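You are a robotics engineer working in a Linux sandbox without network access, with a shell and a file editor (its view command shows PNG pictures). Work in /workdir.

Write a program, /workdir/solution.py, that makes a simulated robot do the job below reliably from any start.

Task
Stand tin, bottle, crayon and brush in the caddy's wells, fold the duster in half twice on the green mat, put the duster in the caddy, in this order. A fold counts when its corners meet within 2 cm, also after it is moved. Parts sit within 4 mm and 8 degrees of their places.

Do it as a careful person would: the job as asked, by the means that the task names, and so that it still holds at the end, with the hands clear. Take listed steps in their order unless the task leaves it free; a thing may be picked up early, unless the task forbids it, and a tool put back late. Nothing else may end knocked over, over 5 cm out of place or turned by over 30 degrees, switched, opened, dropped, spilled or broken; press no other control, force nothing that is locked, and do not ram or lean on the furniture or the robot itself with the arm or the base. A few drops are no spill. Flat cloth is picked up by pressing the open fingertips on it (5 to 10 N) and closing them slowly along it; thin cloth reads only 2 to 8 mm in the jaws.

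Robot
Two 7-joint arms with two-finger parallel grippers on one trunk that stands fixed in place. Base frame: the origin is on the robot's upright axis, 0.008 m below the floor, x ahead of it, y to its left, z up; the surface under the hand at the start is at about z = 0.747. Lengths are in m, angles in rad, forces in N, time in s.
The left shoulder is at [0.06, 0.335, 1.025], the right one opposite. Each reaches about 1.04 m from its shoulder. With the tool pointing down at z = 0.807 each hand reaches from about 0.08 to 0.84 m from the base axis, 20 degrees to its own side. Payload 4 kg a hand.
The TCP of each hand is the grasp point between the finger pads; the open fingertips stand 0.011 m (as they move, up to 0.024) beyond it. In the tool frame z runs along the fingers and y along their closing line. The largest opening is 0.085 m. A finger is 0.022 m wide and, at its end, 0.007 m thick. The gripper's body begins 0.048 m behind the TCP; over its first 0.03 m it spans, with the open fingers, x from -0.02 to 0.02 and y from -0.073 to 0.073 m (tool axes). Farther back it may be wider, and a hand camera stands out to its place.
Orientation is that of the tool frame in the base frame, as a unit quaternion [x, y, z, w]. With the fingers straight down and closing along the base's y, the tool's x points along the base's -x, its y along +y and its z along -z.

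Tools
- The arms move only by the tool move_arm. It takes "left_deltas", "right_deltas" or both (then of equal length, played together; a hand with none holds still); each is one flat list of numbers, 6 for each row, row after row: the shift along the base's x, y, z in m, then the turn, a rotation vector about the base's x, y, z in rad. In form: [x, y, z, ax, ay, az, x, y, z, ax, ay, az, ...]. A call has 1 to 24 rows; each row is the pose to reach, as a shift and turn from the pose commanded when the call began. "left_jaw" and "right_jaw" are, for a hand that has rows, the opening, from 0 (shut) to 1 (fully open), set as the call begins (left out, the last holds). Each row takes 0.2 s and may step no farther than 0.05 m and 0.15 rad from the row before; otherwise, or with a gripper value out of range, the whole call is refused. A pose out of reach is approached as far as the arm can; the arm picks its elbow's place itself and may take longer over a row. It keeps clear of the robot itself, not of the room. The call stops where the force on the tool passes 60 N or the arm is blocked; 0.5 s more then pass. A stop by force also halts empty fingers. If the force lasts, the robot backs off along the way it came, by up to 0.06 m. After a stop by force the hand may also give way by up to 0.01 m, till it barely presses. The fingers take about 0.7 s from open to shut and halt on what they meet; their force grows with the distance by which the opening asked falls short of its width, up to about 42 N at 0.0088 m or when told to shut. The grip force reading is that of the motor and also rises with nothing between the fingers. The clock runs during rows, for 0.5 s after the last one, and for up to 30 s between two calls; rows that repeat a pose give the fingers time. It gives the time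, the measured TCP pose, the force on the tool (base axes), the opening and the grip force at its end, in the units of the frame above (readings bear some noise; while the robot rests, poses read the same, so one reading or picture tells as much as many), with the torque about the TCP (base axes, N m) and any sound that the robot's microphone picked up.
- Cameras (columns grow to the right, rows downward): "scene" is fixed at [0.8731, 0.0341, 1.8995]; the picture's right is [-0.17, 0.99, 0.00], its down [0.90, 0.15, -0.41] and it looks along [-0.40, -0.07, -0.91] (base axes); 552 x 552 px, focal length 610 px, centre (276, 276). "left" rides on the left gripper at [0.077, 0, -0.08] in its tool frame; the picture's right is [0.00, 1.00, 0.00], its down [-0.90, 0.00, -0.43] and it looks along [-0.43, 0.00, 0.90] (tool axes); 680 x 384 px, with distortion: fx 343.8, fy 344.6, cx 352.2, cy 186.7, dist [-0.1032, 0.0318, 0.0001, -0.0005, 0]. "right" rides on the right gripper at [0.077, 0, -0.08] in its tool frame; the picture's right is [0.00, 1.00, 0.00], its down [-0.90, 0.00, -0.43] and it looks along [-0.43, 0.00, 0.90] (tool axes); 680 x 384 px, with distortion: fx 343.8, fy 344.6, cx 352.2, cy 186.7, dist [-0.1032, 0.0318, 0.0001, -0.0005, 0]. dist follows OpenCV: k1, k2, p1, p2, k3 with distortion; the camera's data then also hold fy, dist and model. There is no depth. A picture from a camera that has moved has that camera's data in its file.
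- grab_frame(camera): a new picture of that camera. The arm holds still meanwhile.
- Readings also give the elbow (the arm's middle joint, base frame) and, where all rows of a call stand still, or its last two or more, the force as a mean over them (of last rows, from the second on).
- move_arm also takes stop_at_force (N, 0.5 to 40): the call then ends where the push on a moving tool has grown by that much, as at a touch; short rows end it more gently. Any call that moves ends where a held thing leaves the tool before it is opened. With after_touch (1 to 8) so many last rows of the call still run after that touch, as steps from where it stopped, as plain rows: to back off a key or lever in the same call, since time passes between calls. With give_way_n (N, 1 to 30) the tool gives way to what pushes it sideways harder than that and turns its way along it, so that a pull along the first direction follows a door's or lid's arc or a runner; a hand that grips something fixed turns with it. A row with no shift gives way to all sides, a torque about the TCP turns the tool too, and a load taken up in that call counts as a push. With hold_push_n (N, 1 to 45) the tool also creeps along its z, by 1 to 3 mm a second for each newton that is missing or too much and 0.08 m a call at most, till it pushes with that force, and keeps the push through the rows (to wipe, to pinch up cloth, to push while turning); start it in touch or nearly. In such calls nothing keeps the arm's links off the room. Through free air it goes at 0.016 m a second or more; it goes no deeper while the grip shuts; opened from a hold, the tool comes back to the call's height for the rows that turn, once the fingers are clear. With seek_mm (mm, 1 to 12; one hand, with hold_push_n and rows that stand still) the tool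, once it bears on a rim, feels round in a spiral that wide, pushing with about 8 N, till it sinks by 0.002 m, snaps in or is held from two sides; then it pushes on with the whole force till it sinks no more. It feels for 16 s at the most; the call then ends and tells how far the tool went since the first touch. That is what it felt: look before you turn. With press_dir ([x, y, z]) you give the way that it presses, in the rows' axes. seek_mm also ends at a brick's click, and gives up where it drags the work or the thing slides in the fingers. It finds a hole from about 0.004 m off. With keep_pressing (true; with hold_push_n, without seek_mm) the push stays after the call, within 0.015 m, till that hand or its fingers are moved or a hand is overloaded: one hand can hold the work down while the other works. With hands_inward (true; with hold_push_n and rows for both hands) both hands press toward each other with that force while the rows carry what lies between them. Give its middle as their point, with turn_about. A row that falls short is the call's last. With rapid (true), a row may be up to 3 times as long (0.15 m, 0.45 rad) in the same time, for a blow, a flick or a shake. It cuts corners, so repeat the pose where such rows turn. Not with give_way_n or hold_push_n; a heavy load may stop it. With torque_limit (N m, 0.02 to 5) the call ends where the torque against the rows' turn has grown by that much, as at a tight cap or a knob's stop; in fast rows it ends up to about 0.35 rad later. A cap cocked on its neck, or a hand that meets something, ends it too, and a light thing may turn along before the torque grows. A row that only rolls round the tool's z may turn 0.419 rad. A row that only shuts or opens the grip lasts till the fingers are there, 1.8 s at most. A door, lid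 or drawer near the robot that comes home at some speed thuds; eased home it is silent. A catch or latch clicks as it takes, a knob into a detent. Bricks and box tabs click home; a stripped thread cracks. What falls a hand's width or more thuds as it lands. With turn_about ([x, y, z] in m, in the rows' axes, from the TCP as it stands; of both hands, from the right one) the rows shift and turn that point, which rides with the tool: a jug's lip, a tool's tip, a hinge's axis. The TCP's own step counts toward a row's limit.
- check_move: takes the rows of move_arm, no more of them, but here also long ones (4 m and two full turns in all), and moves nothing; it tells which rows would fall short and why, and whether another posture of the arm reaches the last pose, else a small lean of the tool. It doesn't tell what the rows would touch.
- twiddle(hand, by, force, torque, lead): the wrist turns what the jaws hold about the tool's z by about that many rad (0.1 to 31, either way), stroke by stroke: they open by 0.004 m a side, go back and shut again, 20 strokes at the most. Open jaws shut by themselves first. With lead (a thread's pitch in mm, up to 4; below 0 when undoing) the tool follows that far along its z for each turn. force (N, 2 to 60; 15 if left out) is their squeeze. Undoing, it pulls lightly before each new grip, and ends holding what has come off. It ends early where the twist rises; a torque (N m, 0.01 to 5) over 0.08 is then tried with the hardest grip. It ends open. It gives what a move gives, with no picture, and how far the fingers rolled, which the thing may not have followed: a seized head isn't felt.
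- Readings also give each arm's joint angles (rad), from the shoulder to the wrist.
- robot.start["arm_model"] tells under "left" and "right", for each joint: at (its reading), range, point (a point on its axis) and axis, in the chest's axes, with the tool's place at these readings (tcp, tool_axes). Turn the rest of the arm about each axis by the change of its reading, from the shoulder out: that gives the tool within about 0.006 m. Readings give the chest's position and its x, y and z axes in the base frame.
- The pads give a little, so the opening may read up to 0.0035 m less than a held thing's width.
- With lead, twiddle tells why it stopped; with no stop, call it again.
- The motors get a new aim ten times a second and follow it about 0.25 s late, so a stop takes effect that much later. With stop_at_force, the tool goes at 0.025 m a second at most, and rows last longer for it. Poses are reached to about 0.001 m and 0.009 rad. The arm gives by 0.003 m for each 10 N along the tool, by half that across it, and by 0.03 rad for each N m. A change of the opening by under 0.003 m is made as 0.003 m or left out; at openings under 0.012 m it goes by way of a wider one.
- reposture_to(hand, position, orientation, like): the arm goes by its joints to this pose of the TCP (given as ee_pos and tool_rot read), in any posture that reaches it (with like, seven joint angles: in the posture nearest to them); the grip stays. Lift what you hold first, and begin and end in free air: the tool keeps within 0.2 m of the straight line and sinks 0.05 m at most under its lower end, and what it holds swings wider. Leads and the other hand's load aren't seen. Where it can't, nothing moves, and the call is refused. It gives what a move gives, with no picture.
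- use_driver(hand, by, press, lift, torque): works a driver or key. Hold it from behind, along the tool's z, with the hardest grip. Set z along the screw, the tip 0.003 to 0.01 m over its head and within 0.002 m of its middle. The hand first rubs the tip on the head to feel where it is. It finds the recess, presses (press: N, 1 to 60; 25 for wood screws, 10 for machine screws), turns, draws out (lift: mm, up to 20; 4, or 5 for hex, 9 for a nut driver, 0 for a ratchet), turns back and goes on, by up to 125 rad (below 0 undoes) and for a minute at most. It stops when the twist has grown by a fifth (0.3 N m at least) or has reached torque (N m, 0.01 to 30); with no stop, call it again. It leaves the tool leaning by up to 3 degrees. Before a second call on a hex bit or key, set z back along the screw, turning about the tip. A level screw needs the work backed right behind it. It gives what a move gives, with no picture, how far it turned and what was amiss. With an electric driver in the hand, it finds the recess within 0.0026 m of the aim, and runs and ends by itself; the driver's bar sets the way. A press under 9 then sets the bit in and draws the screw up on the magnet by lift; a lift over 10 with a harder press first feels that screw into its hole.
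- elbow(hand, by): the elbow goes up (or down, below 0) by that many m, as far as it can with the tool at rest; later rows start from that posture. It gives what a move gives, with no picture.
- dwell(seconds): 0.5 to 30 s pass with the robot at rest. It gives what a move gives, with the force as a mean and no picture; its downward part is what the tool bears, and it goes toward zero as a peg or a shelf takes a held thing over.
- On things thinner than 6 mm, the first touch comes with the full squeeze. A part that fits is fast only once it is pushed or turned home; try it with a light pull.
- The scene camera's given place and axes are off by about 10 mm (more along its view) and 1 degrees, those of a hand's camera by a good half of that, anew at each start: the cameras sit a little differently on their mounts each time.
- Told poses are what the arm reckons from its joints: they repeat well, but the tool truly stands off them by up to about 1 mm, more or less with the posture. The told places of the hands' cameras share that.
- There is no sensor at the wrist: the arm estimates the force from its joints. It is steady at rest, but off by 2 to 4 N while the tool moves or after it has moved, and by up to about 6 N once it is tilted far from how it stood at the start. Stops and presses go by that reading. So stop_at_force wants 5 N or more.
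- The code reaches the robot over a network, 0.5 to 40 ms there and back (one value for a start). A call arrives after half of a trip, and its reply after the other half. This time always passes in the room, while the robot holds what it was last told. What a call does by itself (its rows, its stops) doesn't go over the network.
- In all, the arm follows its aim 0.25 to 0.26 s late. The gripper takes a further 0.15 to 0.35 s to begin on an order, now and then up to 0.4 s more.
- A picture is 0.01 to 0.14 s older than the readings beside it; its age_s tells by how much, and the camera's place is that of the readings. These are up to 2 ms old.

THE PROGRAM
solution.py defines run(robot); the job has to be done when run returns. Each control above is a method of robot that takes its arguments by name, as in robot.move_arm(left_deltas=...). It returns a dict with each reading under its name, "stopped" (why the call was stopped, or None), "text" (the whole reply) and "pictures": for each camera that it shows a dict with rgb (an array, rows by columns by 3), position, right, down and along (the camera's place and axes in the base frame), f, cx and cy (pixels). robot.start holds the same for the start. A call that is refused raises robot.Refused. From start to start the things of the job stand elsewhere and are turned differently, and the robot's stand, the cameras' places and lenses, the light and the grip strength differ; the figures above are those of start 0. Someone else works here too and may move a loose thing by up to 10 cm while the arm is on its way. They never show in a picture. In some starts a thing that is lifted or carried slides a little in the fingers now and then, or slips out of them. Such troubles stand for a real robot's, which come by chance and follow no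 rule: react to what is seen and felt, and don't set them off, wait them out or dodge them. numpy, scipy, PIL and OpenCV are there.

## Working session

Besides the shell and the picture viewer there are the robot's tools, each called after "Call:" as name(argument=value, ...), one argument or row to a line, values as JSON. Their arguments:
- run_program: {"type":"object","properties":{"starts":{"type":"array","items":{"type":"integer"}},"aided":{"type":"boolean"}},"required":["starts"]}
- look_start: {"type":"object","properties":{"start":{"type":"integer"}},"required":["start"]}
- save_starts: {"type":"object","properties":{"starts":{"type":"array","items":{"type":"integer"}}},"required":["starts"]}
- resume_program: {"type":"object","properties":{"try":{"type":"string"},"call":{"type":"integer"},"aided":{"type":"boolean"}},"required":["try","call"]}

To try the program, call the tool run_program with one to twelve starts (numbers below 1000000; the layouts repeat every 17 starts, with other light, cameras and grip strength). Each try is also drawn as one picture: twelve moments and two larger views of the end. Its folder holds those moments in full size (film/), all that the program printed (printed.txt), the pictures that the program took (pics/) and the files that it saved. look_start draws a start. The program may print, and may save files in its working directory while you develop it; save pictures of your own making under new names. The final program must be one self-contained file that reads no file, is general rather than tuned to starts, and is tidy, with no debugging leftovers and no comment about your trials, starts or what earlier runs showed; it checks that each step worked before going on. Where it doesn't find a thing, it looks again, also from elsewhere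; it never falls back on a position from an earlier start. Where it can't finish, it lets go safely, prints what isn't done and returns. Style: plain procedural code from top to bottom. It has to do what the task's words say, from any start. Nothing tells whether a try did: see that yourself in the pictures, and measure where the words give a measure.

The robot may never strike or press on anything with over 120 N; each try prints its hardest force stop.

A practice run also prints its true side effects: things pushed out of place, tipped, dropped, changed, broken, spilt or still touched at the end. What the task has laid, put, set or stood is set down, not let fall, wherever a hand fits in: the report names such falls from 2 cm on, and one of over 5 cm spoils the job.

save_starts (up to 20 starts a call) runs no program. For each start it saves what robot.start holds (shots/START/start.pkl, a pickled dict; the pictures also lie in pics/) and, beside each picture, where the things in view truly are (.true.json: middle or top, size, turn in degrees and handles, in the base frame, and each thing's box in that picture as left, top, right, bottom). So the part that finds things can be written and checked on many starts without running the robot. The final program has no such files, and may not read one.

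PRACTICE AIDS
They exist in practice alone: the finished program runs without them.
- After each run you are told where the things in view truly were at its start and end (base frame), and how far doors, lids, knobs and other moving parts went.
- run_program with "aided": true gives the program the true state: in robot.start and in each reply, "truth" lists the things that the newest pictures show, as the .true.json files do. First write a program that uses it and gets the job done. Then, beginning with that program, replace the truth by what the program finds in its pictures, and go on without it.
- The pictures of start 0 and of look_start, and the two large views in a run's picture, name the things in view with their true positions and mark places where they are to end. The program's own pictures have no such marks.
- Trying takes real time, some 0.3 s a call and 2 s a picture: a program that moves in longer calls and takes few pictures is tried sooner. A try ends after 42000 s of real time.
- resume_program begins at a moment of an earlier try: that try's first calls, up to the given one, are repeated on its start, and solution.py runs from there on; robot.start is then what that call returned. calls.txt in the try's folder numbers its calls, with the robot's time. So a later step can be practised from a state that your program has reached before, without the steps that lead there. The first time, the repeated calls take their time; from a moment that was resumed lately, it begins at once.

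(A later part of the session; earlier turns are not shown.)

Call:
run_program(
  starts=[184,185,186,187,189,191,192,194,197,198,199,200],
  aided=true,
)

```text
start 184: the program ran to its end; ended at 588 s after 346 calls; force stops 0; side effects: none; picture: runs/127_start184/film.png
truly, at the start (base frame, m): caddy middle [0.692, -0.29, 0.756], turned -11.0 degrees; wax tin middle [0.488, -0.149, 0.757], turned -149.0 degrees; oil bottle middle [0.649, -0.07, 0.782], turned -156.0 degrees; filler crayon middle [0.474, 0.109, 0.776], turned 91.0 degrees; buffing brush middle [0.451, 0.057, 0.759], turned -105.0 degrees; duster middle [0.573, 0.192, 0.762], its own corners [[0.699, 0.209, 0.744], [0.6, 0.187, 0.743], [0.451, 0.108, 0.743], [0.581, 0.237, 0.781]], 19% lying open; green mat top [0.655, 0.008, 0.743], turned 87.0 degrees; caddy top [0.686, -0.322, 0.748], turned 169.0 degrees; short divider middle [0.561, -0.503, 0.758], turned -93.0 degrees; drawer pull middle [0.359, -0.522, 0.763], turned -93.0 degrees; short divider middle [0.558, -0.545, 0.758], turned -93.0 degrees; long divider middle [0.433, -0.551, 0.758], turned -93.0 degrees; drawer side middle [0.556, -0.588, 0.771], turned -93.0 degrees; scrap tray middle [0.468, 0.509, 0.754], turned -93.0 degrees
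truly, at the end (base frame, m): caddy middle [0.692, -0.29, 0.756], turned -11.0 degrees; wax tin middle [0.635, -0.162, 0.769], turned -153.0 degrees; oil bottle middle [0.696, -0.174, 0.794], turned -170.0 degrees; filler crayon middle [0.748, -0.185, 0.788], turned 6.0 degrees; buffing brush middle [0.804, -0.195, 0.771], turned -100.0 degrees; duster middle [0.697, -0.314, 0.751], its own corners [[0.617, -0.246, 0.75], [0.624, -0.24, 0.749], [0.62, -0.247, 0.748], [0.621, -0.249, 0.754]], 26% lying open; green mat top [0.655, 0.008, 0.743], turned 87.0 degrees; caddy top [0.686, -0.322, 0.748], turned 169.0 degrees; drawer pull middle [0.356, -0.581, 0.763], turned -93.0 degrees; drawer pull middle [0.359, -0.522, 0.763], turned -93.0 degrees; long divider middle [0.433, -0.551, 0.758], turned -93.0 degrees; scrap tray middle [0.468, 0.509, 0.754], turned -93.0 degrees; drawer end middle [0.323, -0.79, 0.771], turned -93.0 degrees; drawer face middle [0.387, -0.794, 0.768], turned -93.0 degrees; cherry insert middle [0.553, 0.647, 0.78], turned -93.0 degrees; drawer side middle [0.556, -0.588, 0.771], turned -93.0 degrees

start 185: the program ran to its end; ended at 1257 s after 753 calls; force stops 0; side effects: none; picture: runs/127_start185/film.png
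truly, at the start (base frame, m): caddy middle [0.529, -0.422, 0.745], turned -89.0 degrees; wax tin middle [0.427, -0.189, 0.746], turned -100.0 degrees; oil bottle middle [0.419, -0.064, 0.771], turned -96.0 degrees; filler crayon middle [0.716, -0.242, 0.765], turned 93.0 degrees; buffing brush middle [0.612, -0.231, 0.748], turned -18.0 degrees; duster middle [0.596, 0.168, 0.75], its own corners [[0.713, 0.137, 0.732], [0.615, 0.157, 0.732], [0.447, 0.153, 0.732], [0.62, 0.241, 0.732]], 27% lying open; green mat top [0.687, -0.132, 0.732], turned 83.0 degrees; caddy top [0.496, -0.423, 0.737], turned 91.0 degrees; short divider middle [0.557, -0.634, 0.747], turned -97.0 degrees; short divider middle [0.551, -0.676, 0.747], turned -97.0 degrees; long divider middle [0.426, -0.673, 0.747], turned -97.0 degrees; drawer pull middle [0.355, -0.638, 0.753], turned -97.0 degrees; drawer side middle [0.546, -0.719, 0.76], turned -97.0 degrees; scrap tray middle [0.537, 0.382, 0.743], turned -97.0 degrees; drawer pull middle [0.347, -0.698, 0.753], turned -97.0 degrees; drawer side middle [0.54, -0.763, 0.76], turned -97.0 degrees
truly, at the end (base frame, m): caddy middle [0.529, -0.422, 0.745], turned -89.0 degrees; wax tin middle [0.642, -0.339, 0.758], turned -110.0 degrees; oil bottle middle [0.644, -0.402, 0.783], turned 179.0 degrees; filler crayon middle [0.643, -0.454, 0.777], turned 27.0 degrees; buffing brush middle [0.646, -0.51, 0.76], turned -179.0 degrees; duster middle [0.488, -0.395, 0.749], its own corners [[0.571, -0.484, 0.743], [0.573, -0.482, 0.737], [0.426, -0.248, 0.732], [0.559, -0.495, 0.754]], 31% lying open; green mat top [0.687, -0.132, 0.732], turned 83.0 degrees; caddy top [0.496, -0.423, 0.737], turned 91.0 degrees; drawer pull middle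 [0.355, -0.638, 0.753], turned -97.0 degrees; drawer pull middle [0.347, -0.698, 0.753], turned -97.0 degrees; long divider middle [0.426, -0.673, 0.747], turned -97.0 degrees; cherry insert middle [0.532, 0.526, 0.769], turned -97.0 degrees; cherry insert middle [0.582, 0.52, 0.769], turned -97.0 degrees; short divider middle [0.557, -0.634, 0.747], turned -97.0 degrees; short divider middle [0.551, -0.676, 0.747], turned -97.0 degrees; drawer side middle [0.546, -0.719, 0.76], turned -97.0 degrees

start 186: the program ran to its end; ended at 1356 s after 757 calls; force stops 0; side effects: none; picture: runs/127_start186/film.png
truly, at the start (base frame, m): caddy middle [0.448, -0.195, 0.761], turned -89.0 degrees; wax tin middle [0.307, -0.003, 0.763], turned 177.0 degrees; oil bottle middle [0.591, 0.029, 0.788], turned -64.0 degrees; filler crayon middle [0.288, 0.205, 0.781], turned -57.0 degrees; buffing brush middle [0.352, 0.071, 0.765], turned 112.0 degrees; duster middle [0.457, 0.343, 0.769], its own corners [[0.583, 0.358, 0.752], [0.483, 0.352, 0.749], [0.397, 0.232, 0.749], [0.466, 0.397, 0.776]], 24% lying open; green mat top [0.581, 0.129, 0.748], turned 94.0 degrees; caddy top [0.415, -0.196, 0.753], turned 91.0 degrees; scrap tray middle [0.335, 0.604, 0.759], turned -86.0 degrees; short divider middle [0.549, -0.389, 0.764], turned -86.0 degrees
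truly, at the end (base frame, m): caddy middle [0.448, -0.195, 0.761], turned -89.0 degrees; wax tin middle [0.56, -0.113, 0.775], turned 144.0 degrees; oil bottle middle [0.562, -0.174, 0.8], turned -47.0 degrees; filler crayon middle [0.563, -0.225, 0.793], turned -56.0 degrees; buffing brush middle [0.566, -0.284, 0.777], turned -179.0 degrees; duster middle [0.486, 0.052, 0.765], its own corners [[0.689, 0.04, 0.749], [0.465, 0.008, 0.749], [0.342, 0.062, 0.751], [0.431, 0.107, 0.759]], 27% lying open; green mat top [0.581, 0.129, 0.748], turned 94.0 degrees; caddy top [0.415, -0.196, 0.753], turned 91.0 degrees; drawer pull middle [0.355, -0.492, 0.769], turned -86.0 degrees; scrap tray middle [0.335, 0.604, 0.759], turned -86.0 degrees; drawer end middle [0.347, -0.702, 0.776], turned -86.0 degrees; drawer pull middle [0.351, -0.432, 0.769], turned -86.0 degrees; drawer face middle [0.411, -0.698, 0.773], turned -86.0 degrees; long divider middle [0.428, -0.452, 0.764], turned -86.0 degrees; shelf unit middle [0.492, 0.75, 0.796], turned -86.0 degrees; short divider middle [0.551, -0.431, 0.764], turned -86.0 degrees

start 187: the program ran to its end; ended at 1353 s after 713 calls; force stops 0; side effects: none; picture: runs/127_start187/film.png
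truly, at the start (base frame, m): caddy middle [0.52, -0.303, 0.755], turned -90.0 degrees; wax tin middle [0.63, -0.096, 0.756], turned 56.0 degrees; oil bottle middle [0.489, 0.094, 0.781], turned 161.0 degrees; filler crayon middle [0.357, -0.072, 0.775], turned -85.0 degrees; buffing brush middle [0.454, -0.053, 0.758], turned -118.0 degrees; duster middle [0.513, 0.214, 0.759], its own corners [[0.633, 0.247, 0.744], [0.535, 0.224, 0.742], [0.391, 0.116, 0.742], [0.512, 0.274, 0.742]], 25% lying open; green mat top [0.649, -0.023, 0.742], turned 89.0 degrees; caddy top [0.487, -0.303, 0.747], turned 90.0 degrees
truly, at the end (base frame, m): caddy middle [0.52, -0.303, 0.755], turned -90.0 degrees; wax tin middle [0.635, -0.222, 0.768], turned 52.0 degrees; oil bottle middle [0.635, -0.283, 0.793], turned 165.0 degrees; filler crayon middle [0.636, -0.337, 0.787], turned 173.0 degrees; buffing brush middle [0.636, -0.391, 0.77], turned -180.0 degrees; duster middle [0.466, 0.023, 0.754], its own corners [[0.685, 0.01, 0.742], [0.486, 0.012, 0.749], [0.395, 0.017, 0.748], [0.435, 0.046, 0.746]], 31% lying open; green mat top [0.649, -0.023, 0.742], turned 89.0 degrees; caddy top [0.487, -0.303, 0.747], turned 90.0 degrees; drawer pull middle [0.371, -0.561, 0.763], turned -91.0 degrees; drawer pull middle [0.37, -0.621, 0.763], turned -91.0 degrees; long divider middle [0.446, -0.588, 0.757], turned -91.0 degrees; scrap tray middle [0.447, 0.472, 0.753], turned -91.0 degrees; drawer end middle [0.344, -0.831, 0.77], turned -91.0 degrees; short divider middle [0.572, -0.536, 0.757], turned -91.0 degrees; drawer face middle [0.408, -0.832, 0.767], turned -91.0 degrees

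start 189: the program ran to its end; ended at 1161 s after 651 calls; force stops 0; side effects: none; picture: runs/127_start189/film.png
truly, at the start (base frame, m): caddy middle [0.625, -0.274, 0.747], turned -80.0 degrees; wax tin middle [0.49, -0.112, 0.749], turned 163.0 degrees; oil bottle middle [0.617, -0.022, 0.774], turned 168.0 degrees; filler crayon middle [0.589, -0.128, 0.767], turned 173.0 degrees; buffing brush middle [0.561, 0.058, 0.751], turned 101.0 degrees; duster middle [0.52, 0.252, 0.753], its own corners [[0.632, 0.278, 0.735], [0.528, 0.262, 0.735], [0.391, 0.161, 0.735], [0.537, 0.309, 0.737]], 26% lying open; green mat top [0.706, 0.01, 0.734], turned 99.0 degrees; caddy top [0.592, -0.279, 0.739], turned 100.0 degrees; drawer pull middle [0.526, -0.569, 0.755], turned -81.0 degrees
truly, at the end (base frame, m): caddy middle [0.625, -0.274, 0.747], turned -80.0 degrees; wax tin middle [0.723, -0.177, 0.761], turned 146.0 degrees; oil bottle middle [0.735, -0.237, 0.786], turned -164.0 degrees; filler crayon middle [0.744, -0.289, 0.779], turned 46.0 degrees; buffing brush middle [0.752, -0.343, 0.763], turned 9.0 degrees; duster middle [0.559, -0.236, 0.751], its own corners [[0.68, -0.348, 0.744], [0.506, -0.106, 0.739], [0.53, -0.089, 0.735], [0.683, -0.335, 0.74]], 41% lying open; green mat top [0.706, 0.01, 0.734], turned 99.0 degrees; caddy top [0.592, -0.279, 0.739], turned 100.0 degrees; scrap tray middle [0.419, 0.462, 0.745], turned -81.0 degrees; drawer pull middle [0.526, -0.569, 0.755], turned -81.0 degrees; drawer pull middle [0.535, -0.628, 0.755], turned -81.0 degrees; long divider middle [0.604, -0.583, 0.75], turned -81.0 degrees

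start 191: the program ran to its end; ended at 649 s after 366 calls; force stops 0; side effects: none; picture: runs/127_start191/film.png
truly, at the start (base frame, m): caddy middle [0.743, -0.21, 0.745], turned 94.0 degrees; wax tin middle [0.628, -0.019, 0.746], turned -160.0 degrees; oil bottle middle [0.593, 0.092, 0.771], turned 9.0 degrees; filler crayon middle [0.527, -0.165, 0.765], turned 31.0 degrees; buffing brush middle [0.426, 0.028, 0.748], turned 114.0 degrees; duster middle [0.47, 0.297, 0.751], its own corners [[0.595, 0.311, 0.735], [0.495, 0.295, 0.732], [0.363, 0.205, 0.732], [0.486, 0.342, 0.732]], 25% lying open; green mat top [0.686, 0.054, 0.732], turned 102.0 degrees; caddy top [0.776, -0.208, 0.737], turned -86.0 degrees; scrap tray middle [0.374, 0.489, 0.743], turned -78.0 degrees; drawer pull middle [0.538, -0.534, 0.752], turned -78.0 degrees; short divider middle [0.728, -0.463, 0.747], turned -78.0 degrees
truly, at the end (base frame, m): caddy middle [0.743, -0.21, 0.745], turned 94.0 degrees; wax tin middle [0.634, -0.297, 0.758], turned 175.0 degrees; oil bottle middle [0.631, -0.234, 0.783], turned 16.0 degrees; filler crayon middle [0.626, -0.182, 0.777], turned 89.0 degrees; buffing brush middle [0.623, -0.128, 0.76], turned -176.0 degrees; duster middle [0.769, -0.21, 0.739], its own corners [[0.705, -0.294, 0.741], [0.718, -0.296, 0.737], [0.708, -0.29, 0.741], [0.705, -0.284, 0.74]], 27% lying open; green mat top [0.686, 0.054, 0.732], turned 102.0 degrees; caddy top [0.776, -0.208, 0.737], turned -86.0 degrees; scrap tray middle [0.374, 0.489, 0.743], turned -78.0 degrees; shelf unit middle [0.508, 0.655, 0.78], turned -78.0 degrees; drawer pull middle [0.538, -0.534, 0.752], turned -78.0 degrees; drawer pull middle [0.551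, -0.593, 0.752], turned -78.0 degrees; long divider middle [0.617, -0.543, 0.747], turned -78.0 degrees

start 192: the program ran to its end; ended at 717 s after 419 calls; force stops 0; side effects: none; picture: runs/127_start192/film.png
truly, at the start (base frame, m): caddy middle [0.691, -0.337, 0.753], turned -108.0 degrees; wax tin middle [0.711, -0.089, 0.755], turned 138.0 degrees; oil bottle middle [0.523, -0.134, 0.78], turned 33.0 degrees; filler crayon middle [0.466, -0.216, 0.773], turned 11.0 degrees; buffing brush middle [0.465, -0.054, 0.757], turned -159.0 degrees; duster middle [0.574, 0.148, 0.758], its own corners [[0.695, 0.167, 0.744], [0.602, 0.155, 0.741], [0.468, 0.046, 0.741], [0.599, 0.199, 0.741]], 25% lying open; green mat top [0.73, -0.123, 0.74], turned 88.0 degrees; caddy top [0.659, -0.327, 0.745], turned 72.0 degrees; drawer pull middle [0.444, -0.657, 0.761], turned -92.0 degrees; short divider middle [0.645, -0.635, 0.756], turned -92.0 degrees; long divider middle [0.518, -0.685, 0.756], turned -92.0 degrees; short divider middle [0.643, -0.677, 0.756], turned -92.0 degrees; drawer pull middle [0.442, -0.717, 0.761], turned -92.0 degrees; drawer side middle [0.642, -0.72, 0.769], turned -92.0 degrees
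truly, at the end (base frame, m): caddy middle [0.691, -0.337, 0.753], turned -108.0 degrees; wax tin middle [0.825, -0.297, 0.767], turned 120.0 degrees; oil bottle middle [0.805, -0.355, 0.792], turned 16.0 degrees; filler crayon middle [0.789, -0.404, 0.785], turned -8.0 degrees; buffing brush middle [0.771, -0.458, 0.769], turned 163.0 degrees; duster middle [0.652, -0.333, 0.749], its own corners [[0.711, -0.421, 0.749], [0.707, -0.422, 0.749], [0.681, -0.425, 0.75], [0.712, -0.413, 0.746]], 25% lying open; green mat top [0.73, -0.123, 0.74], turned 88.0 degrees; caddy top [0.659, -0.327, 0.745], turned 72.0 degrees; drawer pull middle [0.444, -0.657, 0.761], turned -92.0 degrees; drawer pull middle [0.442, -0.717, 0.761], turned -92.0 degrees; long divider middle [0.518, -0.685, 0.756], turned -92.0 degrees; scrap tray middle [0.535, 0.375, 0.751], turned -92.0 degrees

start 194: the program ran to its end; ended at 1356 s after 803 calls; force stops 0; side effects: none; picture: runs/127_start194/film.png
truly, at the start (base frame, m): caddy middle [0.574, -0.454, 0.746], turned -110.0 degrees; wax tin middle [0.596, -0.234, 0.748], turned -120.0 degrees; oil bottle middle [0.516, -0.048, 0.773], turned 117.0 degrees; filler crayon middle [0.448, -0.14, 0.766], turned -85.0 degrees; buffing brush middle [0.693, -0.225, 0.75], turned -62.0 degrees; duster middle [0.603, 0.074, 0.753], its own corners [[0.723, 0.096, 0.734], [0.628, 0.071, 0.734], [0.505, -0.026, 0.734], [0.583, 0.154, 0.734]], 25% lying open; green mat top [0.654, -0.172, 0.733], turned 77.0 degrees; caddy top [0.543, -0.442, 0.738], turned 70.0 degrees; short divider middle [0.478, -0.66, 0.749], turned -103.0 degrees; short divider middle [0.469, -0.701, 0.749], turned -103.0 degrees;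 drawer side middle [0.459, -0.743, 0.761], turned -103.0 degrees; long divider middle [0.344, -0.687, 0.749], turned -103.0 degrees; drawer side middle [0.449, -0.787, 0.761], turned -103.0 degrees; drawer pull middle [0.276, -0.646, 0.754], turned -103.0 degrees; drawer pull middle [0.263, -0.705, 0.754], turned -103.0 degrees; scrap tray middle [0.551, 0.353, 0.744], turned -103.0 degrees
truly, at the end (base frame, m): caddy middle [0.578, -0.444, 0.746], turned -108.0 degrees; wax tin middle [0.712, -0.403, 0.76], turned -140.0 degrees; oil bottle middle [0.692, -0.462, 0.785], turned 118.0 degrees; filler crayon middle [0.677, -0.513, 0.778], turned 97.0 degrees; buffing brush middle [0.659, -0.563, 0.762], turned 162.0 degrees; duster middle [0.538, -0.443, 0.742], its own corners [[0.591, -0.529, 0.739], [0.592, -0.529, 0.74], [0.598, -0.53, 0.741], [0.593, -0.519, 0.755]], 25% lying open; green mat top [0.654, -0.172, 0.733], turned 77.0 degrees; caddy top [0.547, -0.434, 0.738], turned 72.0 degrees; drawer pull middle [0.276, -0.646, 0.754], turned -103.0 degrees; drawer pull middle [0.263, -0.705, 0.754], turned -103.0 degrees; long divider middle [0.344, -0.687, 0.749], turned -103.0 degrees; cherry insert middle [0.511, 0.508, 0.771], turned -103.0 degrees; short divider middle [0.478, -0.66, 0.749], turned -103.0 degrees; short divider middle [0.469, -0.701, 0.749], turned -103.0 degrees; drawer side middle [0.459, -0.743, 0.761], turned -103.0 degrees; cherry insert middle [0.56, 0.498, 0.771], turned -103.0 degrees

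start 197: the program ran to its end; ended at 1365 s after 773 calls; force stops 0; side effects: none; picture: runs/127_start197/film.png
truly, at the start (base frame, m): caddy middle [0.585, -0.165, 0.748], turned -83.0 degrees; wax tin middle [0.332, 0.008, 0.749], turned -15.0 degrees; oil bottle middle [0.459, 0.056, 0.774], turned -118.0 degrees; filler crayon middle [0.383, -0.185, 0.768], turned -121.0 degrees; buffing brush middle [0.551, 0.037, 0.751], turned -135.0 degrees; duster middle [0.505, 0.291, 0.753], its own corners [[0.625, 0.296, 0.737], [0.527, 0.296, 0.735], [0.404, 0.207, 0.735], [0.499, 0.366, 0.735]], 24% lying open; green mat top [0.661, 0.054, 0.735], turned 92.0 degrees; caddy top [0.552, -0.169, 0.74], turned 97.0 degrees; short divider middle [0.617, -0.463, 0.75], turned -88.0 degrees; drawer pull middle [0.419, -0.501, 0.756], turned -88.0 degrees; short divider middle [0.619, -0.505, 0.75], turned -88.0 degrees; scrap tray middle [0.427, 0.535, 0.746], turned -88.0 degrees; long divider middle [0.495, -0.523, 0.75], turned -88.0 degrees
truly, at the end (base frame, m): caddy middle [0.585, -0.165, 0.748], turned -83.0 degrees; wax tin middle [0.689, -0.071, 0.761], turned -37.0 degrees; oil bottle middle [0.696, -0.133, 0.786], turned -110.0 degrees; filler crayon middle [0.703, -0.185, 0.78], turned -82.0 degrees; buffing brush middle [0.709, -0.241, 0.763], turned 7.0 degrees; duster middle [0.529, 0.169, 0.736], its own corners [[0.698, 0.029, 0.736], [0.668, 0.337, 0.737], [0.352, 0.307, 0.736], [0.408, 0.01, 0.735]], 97% lying open; green mat top [0.661, 0.054, 0.735], turned 92.0 degrees; caddy top [0.552, -0.169, 0.74], turned 97.0 degrees; cherry insert middle [0.348, 0.675, 0.772], turned -88.0 degrees; cherry insert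 middle [0.398, 0.677, 0.772], turned -88.0 degrees; drawer pull middle [0.421, -0.561, 0.756], turned -88.0 degrees; drawer pull middle [0.419, -0.501, 0.756], turned -88.0 degrees; scrap tray middle [0.427, 0.535, 0.746], turned -88.0 degrees; cherry insert middle [0.448, 0.679, 0.772], turned -88.0 degrees; long divider middle [0.495, -0.523, 0.75], turned -88.0 degrees; cherry insert middle [0.498, 0.681, 0.772], turned -88.0 degrees

start 198: the program ran to its end; ended at 829 s after 470 calls; force stops 0; side effects: none; picture: runs/127_start198/film.png
truly, at the start (base frame, m): caddy middle [0.739, -0.237, 0.758], turned -71.0 degrees; wax tin middle [0.421, 0.064, 0.759], turned 0.0 degrees; oil bottle middle [0.43, -0.052, 0.784], turned 67.0 degrees; filler crayon middle [0.477, -0.168, 0.778], turned 15.0 degrees; buffing brush middle [0.591, -0.015, 0.761], turned 123.0 degrees; duster middle [0.468, 0.251, 0.764], its own corners [[0.587, 0.304, 0.748], [0.49, 0.256, 0.745], [0.387, 0.123, 0.745], [0.452, 0.325, 0.745]], 28% lying open; green mat top [0.702, 0.046, 0.745], turned 99.0 degrees; caddy top [0.708, -0.247, 0.75], turned 109.0 degrees; drawer pull middle [0.528, -0.534, 0.766], turned -81.0 degrees; scrap tray middle [0.411, 0.495, 0.756], turned -81.0 degrees; long divider middle [0.606, -0.547, 0.76], turned -81.0 degrees; short divider middle [0.72, -0.473, 0.76], turned -81.0 degrees; drawer pull middle [0.537, -0.594, 0.766], turned -81.0 degrees; short divider middle [0.727, -0.514, 0.76], turned -81.0 degrees
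truly, at the end (base frame, m): caddy middle [0.739, -0.237, 0.758], turned -71.0 degrees; wax tin middle [0.822, -0.124, 0.771], turned -22.0 degrees; oil bottle middle [0.842, -0.183, 0.796], turned 58.0 degrees; filler crayon middle [0.859, -0.233, 0.79], turned -49.0 degrees; buffing brush middle [0.875, -0.285, 0.773], turned 19.0 degrees; duster middle [0.724, -0.264, 0.753], its own corners [[0.828, -0.296, 0.753], [0.821, -0.289, 0.752], [0.811, -0.303, 0.762], [0.821, -0.295, 0.758]], 27% lying open; green mat top [0.702, 0.046, 0.745], turned 99.0 degrees; caddy top [0.708, -0.247, 0.75], turned 109.0 degrees; scrap tray middle [0.411, 0.495, 0.756], turned -81.0 degrees; drawer pull middle [0.528, -0.534, 0.766], turned -81.0 degrees; drawer pull middle [0.537, -0.594, 0.766], turned -81.0 degrees; long divider middle [0.606, -0.547, 0.76], turned -81.0 degrees

start 199: the program ran to its end; ended at 1329 s after 760 calls; force stops 0; side effects: none; picture: runs/127_start199/film.png
truly, at the start (base frame, m): caddy middle [0.495, -0.105, 0.752], turned -176.0 degrees; wax tin middle [0.352, 0.119, 0.754], turned 85.0 degrees; oil bottle middle [0.624, 0.196, 0.779], turned 50.0 degrees; filler crayon middle [0.407, 0.155, 0.772], turned 40.0 degrees; buffing brush middle [0.576, 0.114, 0.756], turned -164.0 degrees; duster middle [0.473, 0.398, 0.761], its own corners [[0.573, 0.458, 0.74], [0.492, 0.406, 0.74], [0.38, 0.27, 0.74], [0.473, 0.454, 0.74]], 27% lying open; green mat top [0.607, 0.163, 0.739], turned 98.0 degrees; caddy top [0.493, -0.072, 0.744], turned 4.0 degrees; scrap tray middle [0.323, 0.616, 0.75], turned -82.0 degrees; shelf unit middle [0.466, 0.773, 0.787], turned -82.0 degrees; cherry insert middle [0.378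, 0.768, 0.777], turned -82.0 degrees
truly, at the end (base frame, m): caddy middle [0.495, -0.105, 0.752], turned -176.0 degrees; wax tin middle [0.584, -0.213, 0.766], turned 43.0 degrees; oil bottle middle [0.523, -0.217, 0.791], turned 39.0 degrees; filler crayon middle [0.472, -0.222, 0.784], turned -6.0 degrees; buffing brush middle [0.414, -0.227, 0.768], turned 95.0 degrees; duster middle [0.52, 0.255, 0.742], its own corners [[0.329, 0.344, 0.745], [0.441, 0.303, 0.753], [0.707, 0.156, 0.74], [0.64, 0.401, 0.74]], 67% lying open; green mat top [0.607, 0.163, 0.739], turned 98.0 degrees; caddy top [0.493, -0.072, 0.744], turned 4.0 degrees; scrap tray middle [0.323, 0.616, 0.75], turned -82.0 degrees; drawer pull middle [0.434, -0.475, 0.76], turned -82.0 degrees; drawer end middle [0.444, -0.686, 0.767], turned -82.0 degrees; drawer pull middle [0.425, -0.415, 0.76], turned -82.0 degrees; long divider middle [0.503, -0.429, 0.755], turned -82.0 degrees

start 200: the program ran to its end; ended at 1414 s after 810 calls; force stops 0; side effects: none; picture: runs/127_start200/film.png
truly, at the start (base frame, m): caddy middle [0.512, -0.404, 0.762], turned 75.0 degrees; wax tin middle [0.469, -0.027, 0.763], turned 107.0 degrees; oil bottle middle [0.656, -0.132, 0.789], turned 0.0 degrees; filler crayon middle [0.644, -0.203, 0.782], turned -68.0 degrees; buffing brush middle [0.393, -0.205, 0.765], turned 74.0 degrees; duster middle [0.546, 0.145, 0.77], its own corners [[0.671, 0.151, 0.752], [0.571, 0.143, 0.75], [0.419, 0.109, 0.75], [0.585, 0.189, 0.755]], 24% lying open; green mat top [0.669, -0.101, 0.749], turned 90.0 degrees; caddy top [0.544, -0.413, 0.754], turned -105.0 degrees; short divider middle [0.6, -0.615, 0.765], turned -90.0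 degrees; scrap tray middle [0.458, 0.391, 0.76], turned -90.0 degrees; drawer pull middle [0.399, -0.644, 0.77], turned -90.0 degrees; short divider middle [0.599, -0.657, 0.765], turned -90.0 degrees; long divider middle [0.474, -0.669, 0.765], turned -90.0 degrees; drawer side middle [0.599, -0.7, 0.777], turned -90.0 degrees
truly, at the end (base frame, m): caddy middle [0.512, -0.404, 0.762], turned 75.0 degrees; wax tin middle [0.381, -0.451, 0.776], turned 63.0 degrees; oil bottle middle [0.398, -0.391, 0.801], turned 3.0 degrees; filler crayon middle [0.412, -0.341, 0.794], turned -33.0 degrees; buffing brush middle [0.427, -0.288, 0.777], turned 164.0 degrees; duster middle [0.546, -0.005, 0.753], its own corners [[0.526, -0.098, 0.75], [0.524, -0.1, 0.751], [0.494, -0.107, 0.75], [0.506, -0.107, 0.751]], 27% lying open; green mat top [0.669, -0.101, 0.749], turned 90.0 degrees; caddy top [0.544, -0.413, 0.754], turned -105.0 degrees; cherry insert middle [0.387, 0.535, 0.786], turned -90.0 degrees; drawer pull middle [0.399, -0.644, 0.77], turned -90.0 degrees; drawer pull middle [0.399, -0.704, 0.77], turned -90.0 degrees; long divider middle [0.474, -0.669, 0.765], turned -90.0 degrees; scrap tray middle [0.458, 0.391, 0.76], turned -90.0 degrees; short divider middle [0.6, -0.615, 0.765], turned -90.0 degrees; short divider middle [0.599, -0.657, 0.765], turned -90.0 degrees; drawer side middle [0.599, -0.7, 0.777], turned -90.0 degrees
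```

```bash
cd /workdir; python3 dev/s.py 127_
```

```text
127_start184   17c!h 96 98
       58:FOLD1 [0.166 0.325]['gaps [310, 313, 2, 12, 310, 313]']
       71:FOLD2 [0.165 0.157]['gaps [6, 6, 1, 7, 5, 5]']
       74:FOLD2 [0.164 0.163]['gaps [6, 7, 1, 8, 5, 6]']
       88:STOWED [0.156 0.162]['gaps [9, 6, 8, 6, 3, 10]']
127_start185   23ch 97 101
       58:FOLD1 [0.163 0.324]['gaps [311, 314, 6, 4, 316, 308]']~
       71:FOLD2 [0.162 0.159]['gaps [6, 14, 12, 5, 14, 2]']
       74:FOLD2 [0.161 0.161]['gaps [7, 14, 12, 5, 14, 3]']
       87:FOLD2 [0.162 0.165]['gaps [24, 38, 14, 3, 38, 24]']
       100:FOLD2 [0.162 0.161]['gaps [14, 45, 27, 10, 39, 18]']
       114:STOWED [0.303 0.177]['gaps [296, 294, 105, 11, 302, 292]'] REDO
      38!xch 98 100
       140:FOLD1 [0.163 0.326]['gaps [4, 7, 312, 310, 314, 308]']
       153:FOLD2 [0.161 0.161]['gaps [3, 4, 7, 4, 5, 6]']
       156:FOLD2 [0.161 0.162]['gaps [2, 1, 6, 3, 4, 5]']
       169:FOLD2 [0.171 0.16 ]['gaps [3, 31, 32, 5, 29, 7]']
       183:STOWED [0.155 0.242]['gaps [6, 281, 276, 19, 277, 25]'] REDO
      184 Stopped: the duster would not stay folded
127_start186   19ch 72c 24c!h 95 96
       90:FOLD1 [0.163 0.323]['gaps [316, 310, 7, 7, 314, 312]']
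       103:FOLD2 [0.163 0.158]['gaps [10, 13, 6, 7, 7, 15]']
       106:FOLD2 [0.159 0.166]['gaps [7, 12, 6, 7, 6, 12]']
       119:FOLD2 [0.158 0.174]['gaps [23, 27, 9, 5, 22, 28]']
       133:STOWED [0.274 0.15 ]['gaps [289, 34, 286, 12, 37, 298]'] REDO
      29F 27xch 51ch 91c 186 Stopped: the duster would not lie flat
127_start187   22!xch 62c!h 79c 34c! 37ch 46ch 82 76ch 81ch 97c! 187 Stopped: the duster would not lie flat
127_start189   22xc 29ch 94ch 57ch 95ch 98 100
       121:FOLD1 [0.161 0.325]['gaps [304, 312, 21, 4, 314, 303]']
       134:FOLD2 [0.162 0.159]['gaps [8, 9, 4, 1, 8, 7]']
       137:FOLD2 [0.162 0.161]['gaps [7, 9, 4, 1, 8, 7]']
       150:FOLD2 [0.164 0.173]['gaps [35, 33, 7, 2, 34, 34]']
       164:STOWED [0.295 0.159]['gaps [298, 289, 29, 13, 299, 289]'] REDO
      165 Stopped: the duster would not stay folded
127_start191   22ch 97 101
       57:FOLD1 [0.164 0.331]['gaps [8, 12, 314, 313, 323, 305]']
       70:FOLD2 [0.163 0.158]['gaps [7, 11, 9, 10, 1, 14]']
       73:FOLD2 [0.164 0.159]['gaps [7, 11, 9, 10, 1, 14]']
       76:FOLD2 [0.164 0.161]['gaps [8, 7, 10, 11, 4, 15]']
       90:STOWED [0.167 0.157]['gaps [13, 6, 12, 10, 5, 17]']
127_start192   22ch 98 100 101
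       59:FOLD1 [0.162 0.326]['gaps [312, 314, 7, 4, 318, 308]']
       72:FOLD2 [0.165 0.153]['gaps [4, 12, 9, 4, 10, 6]']
       75:FOLD2 [0.162 0.161]['gaps [4, 12, 10, 4, 11, 7]']
       88:FOLD2 [0.166 0.161]['gaps [4, 24, 17, 9, 21, 11]']
       102:STOWED [0.155 0.164]['gaps [4, 33, 26, 8, 30, 10]']
127_start194   24xxch 95 100 101
       78:FOLD1 [0.162 0.325]['gaps [4, 3, 311, 313, 315, 309]']
       91:FOLD2 [0.163 0.158]['gaps [8, 3, 3, 12, 9, 5]']
       94:FOLD2 [0.162 0.161]['gaps [2, 3, 3, 7, 5, 4]']
       107:FOLD2 [0.168 0.162]['gaps [29, 2, 5, 31, 31, 7]']
       120:FOLD2 [0.168 0.161]['gaps [29, 2, 7, 31, 32, 9]']
       134:STOWED [0.191 0.157]['gaps [182, 18, 17, 182, 188, 27]'] REDO
      24F 39ch 96 98
       162:FOLD1 [0.161 0.323]['gaps [9, 24, 313, 302, 318, 298]']
       175:FOLD2 [0.163 0.161]['gaps [5, 17, 6, 18, 11, 16]']
       178:FOLD2 [0.162 0.16 ]['gaps [5, 17, 5, 18, 10, 16]']
       192:STOWED [0.154 0.159]['gaps [1, 18, 6, 18, 7, 18]']
127_start197   21ch 97 101
       57:FOLD1 [0.164 0.325]['gaps [309, 312, 5, 4, 312, 309]']
       70:FOLD2 [0.164 0.158]['gaps [4, 4, 3, 3, 4, 2]']
       73:FOLD2 [0.161 0.161]['gaps [5, 4, 3, 3, 3, 2]']
       86:FOLD2 [0.162 0.169]['gaps [24, 20, 4, 4, 22, 21]']
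       99:FOLD2 [0.166 0.179]['gaps [47, 46, 5, 3, 48, 45]'] REDO
      27ch 97ch 95 99
       137:FOLD1 [0.162 0.328]['gaps [315, 299, 7, 25, 322, 292]'] REDO
      42ch 98ch 96ch 188 Stopped: the duster would not lie flat
127_start198   24c 29ch 94 99 101
       89:FOLD1 [0.164 0.328]['gaps [8, 7, 313, 311, 318, 306]']
       102:FOLD2 [0.162 0.156]['gaps [6, 3, 7, 5, 3, 6]']
       105:FOLD2 [0.161 0.159]['gaps [5, 3, 7, 6, 3, 6]']
       119:STOWED [0.156 0.157]['gaps [9, 13, 19, 8, 20, 8]']
127_start199   25ch 97 101
       57:FOLD1 [0.163 0.323]['gaps [308, 314, 8, 3, 315, 307]']
       70:FOLD2 [0.168 0.161]['gaps [12, 14, 3, 2, 13, 12]']
       73:FOLD2 [0.162 0.167]['gaps [12, 13, 2, 2, 12, 12]']
       86:FOLD2 [0.162 0.193]['gaps [46, 60, 16, 2, 62, 44]'] REDO
      27ch 96c 25xc 27ch 94ch 86~ 83 85ch 187 Stopped: the duster would not lie flat
127_start200   21ch 97 101
       57:FOLD1 [0.164 0.323]['gaps [9, 3, 312, 308, 311, 309]']
       70:FOLD2 [0.171 0.16 ]['gaps [3, 7, 20, 12, 17, 15]']
       73:FOLD2 [0.164 0.166]['gaps [3, 7, 20, 12, 17, 15]']
       84:FOLD2 [0.168 0.167]['gaps [3, 30, 24, 12, 25, 15]']
       97:FOLD2 [0.178 0.173]['gaps [6, 56, 78, 27, 83, 22]'] REDO
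      25~ch 56ch 56ch 64ch 95 99
       167:FOLD1 [0.164 0.315]['gaps [2, 26, 304, 309, 304, 310]']
       180:FOLD2 [0.164 0.156]['gaps [2, 16, 9, 9, 11, 9]']!
       183:FOLD2 [0.159 0.162]['gaps [2, 25, 8, 18, 10, 19]']
       196:FOLD2 [0.176 0.159]['gaps [3, 12, 30, 21, 33, 19]'] REDO
      197 Stopped: the duster would not stay folded
```

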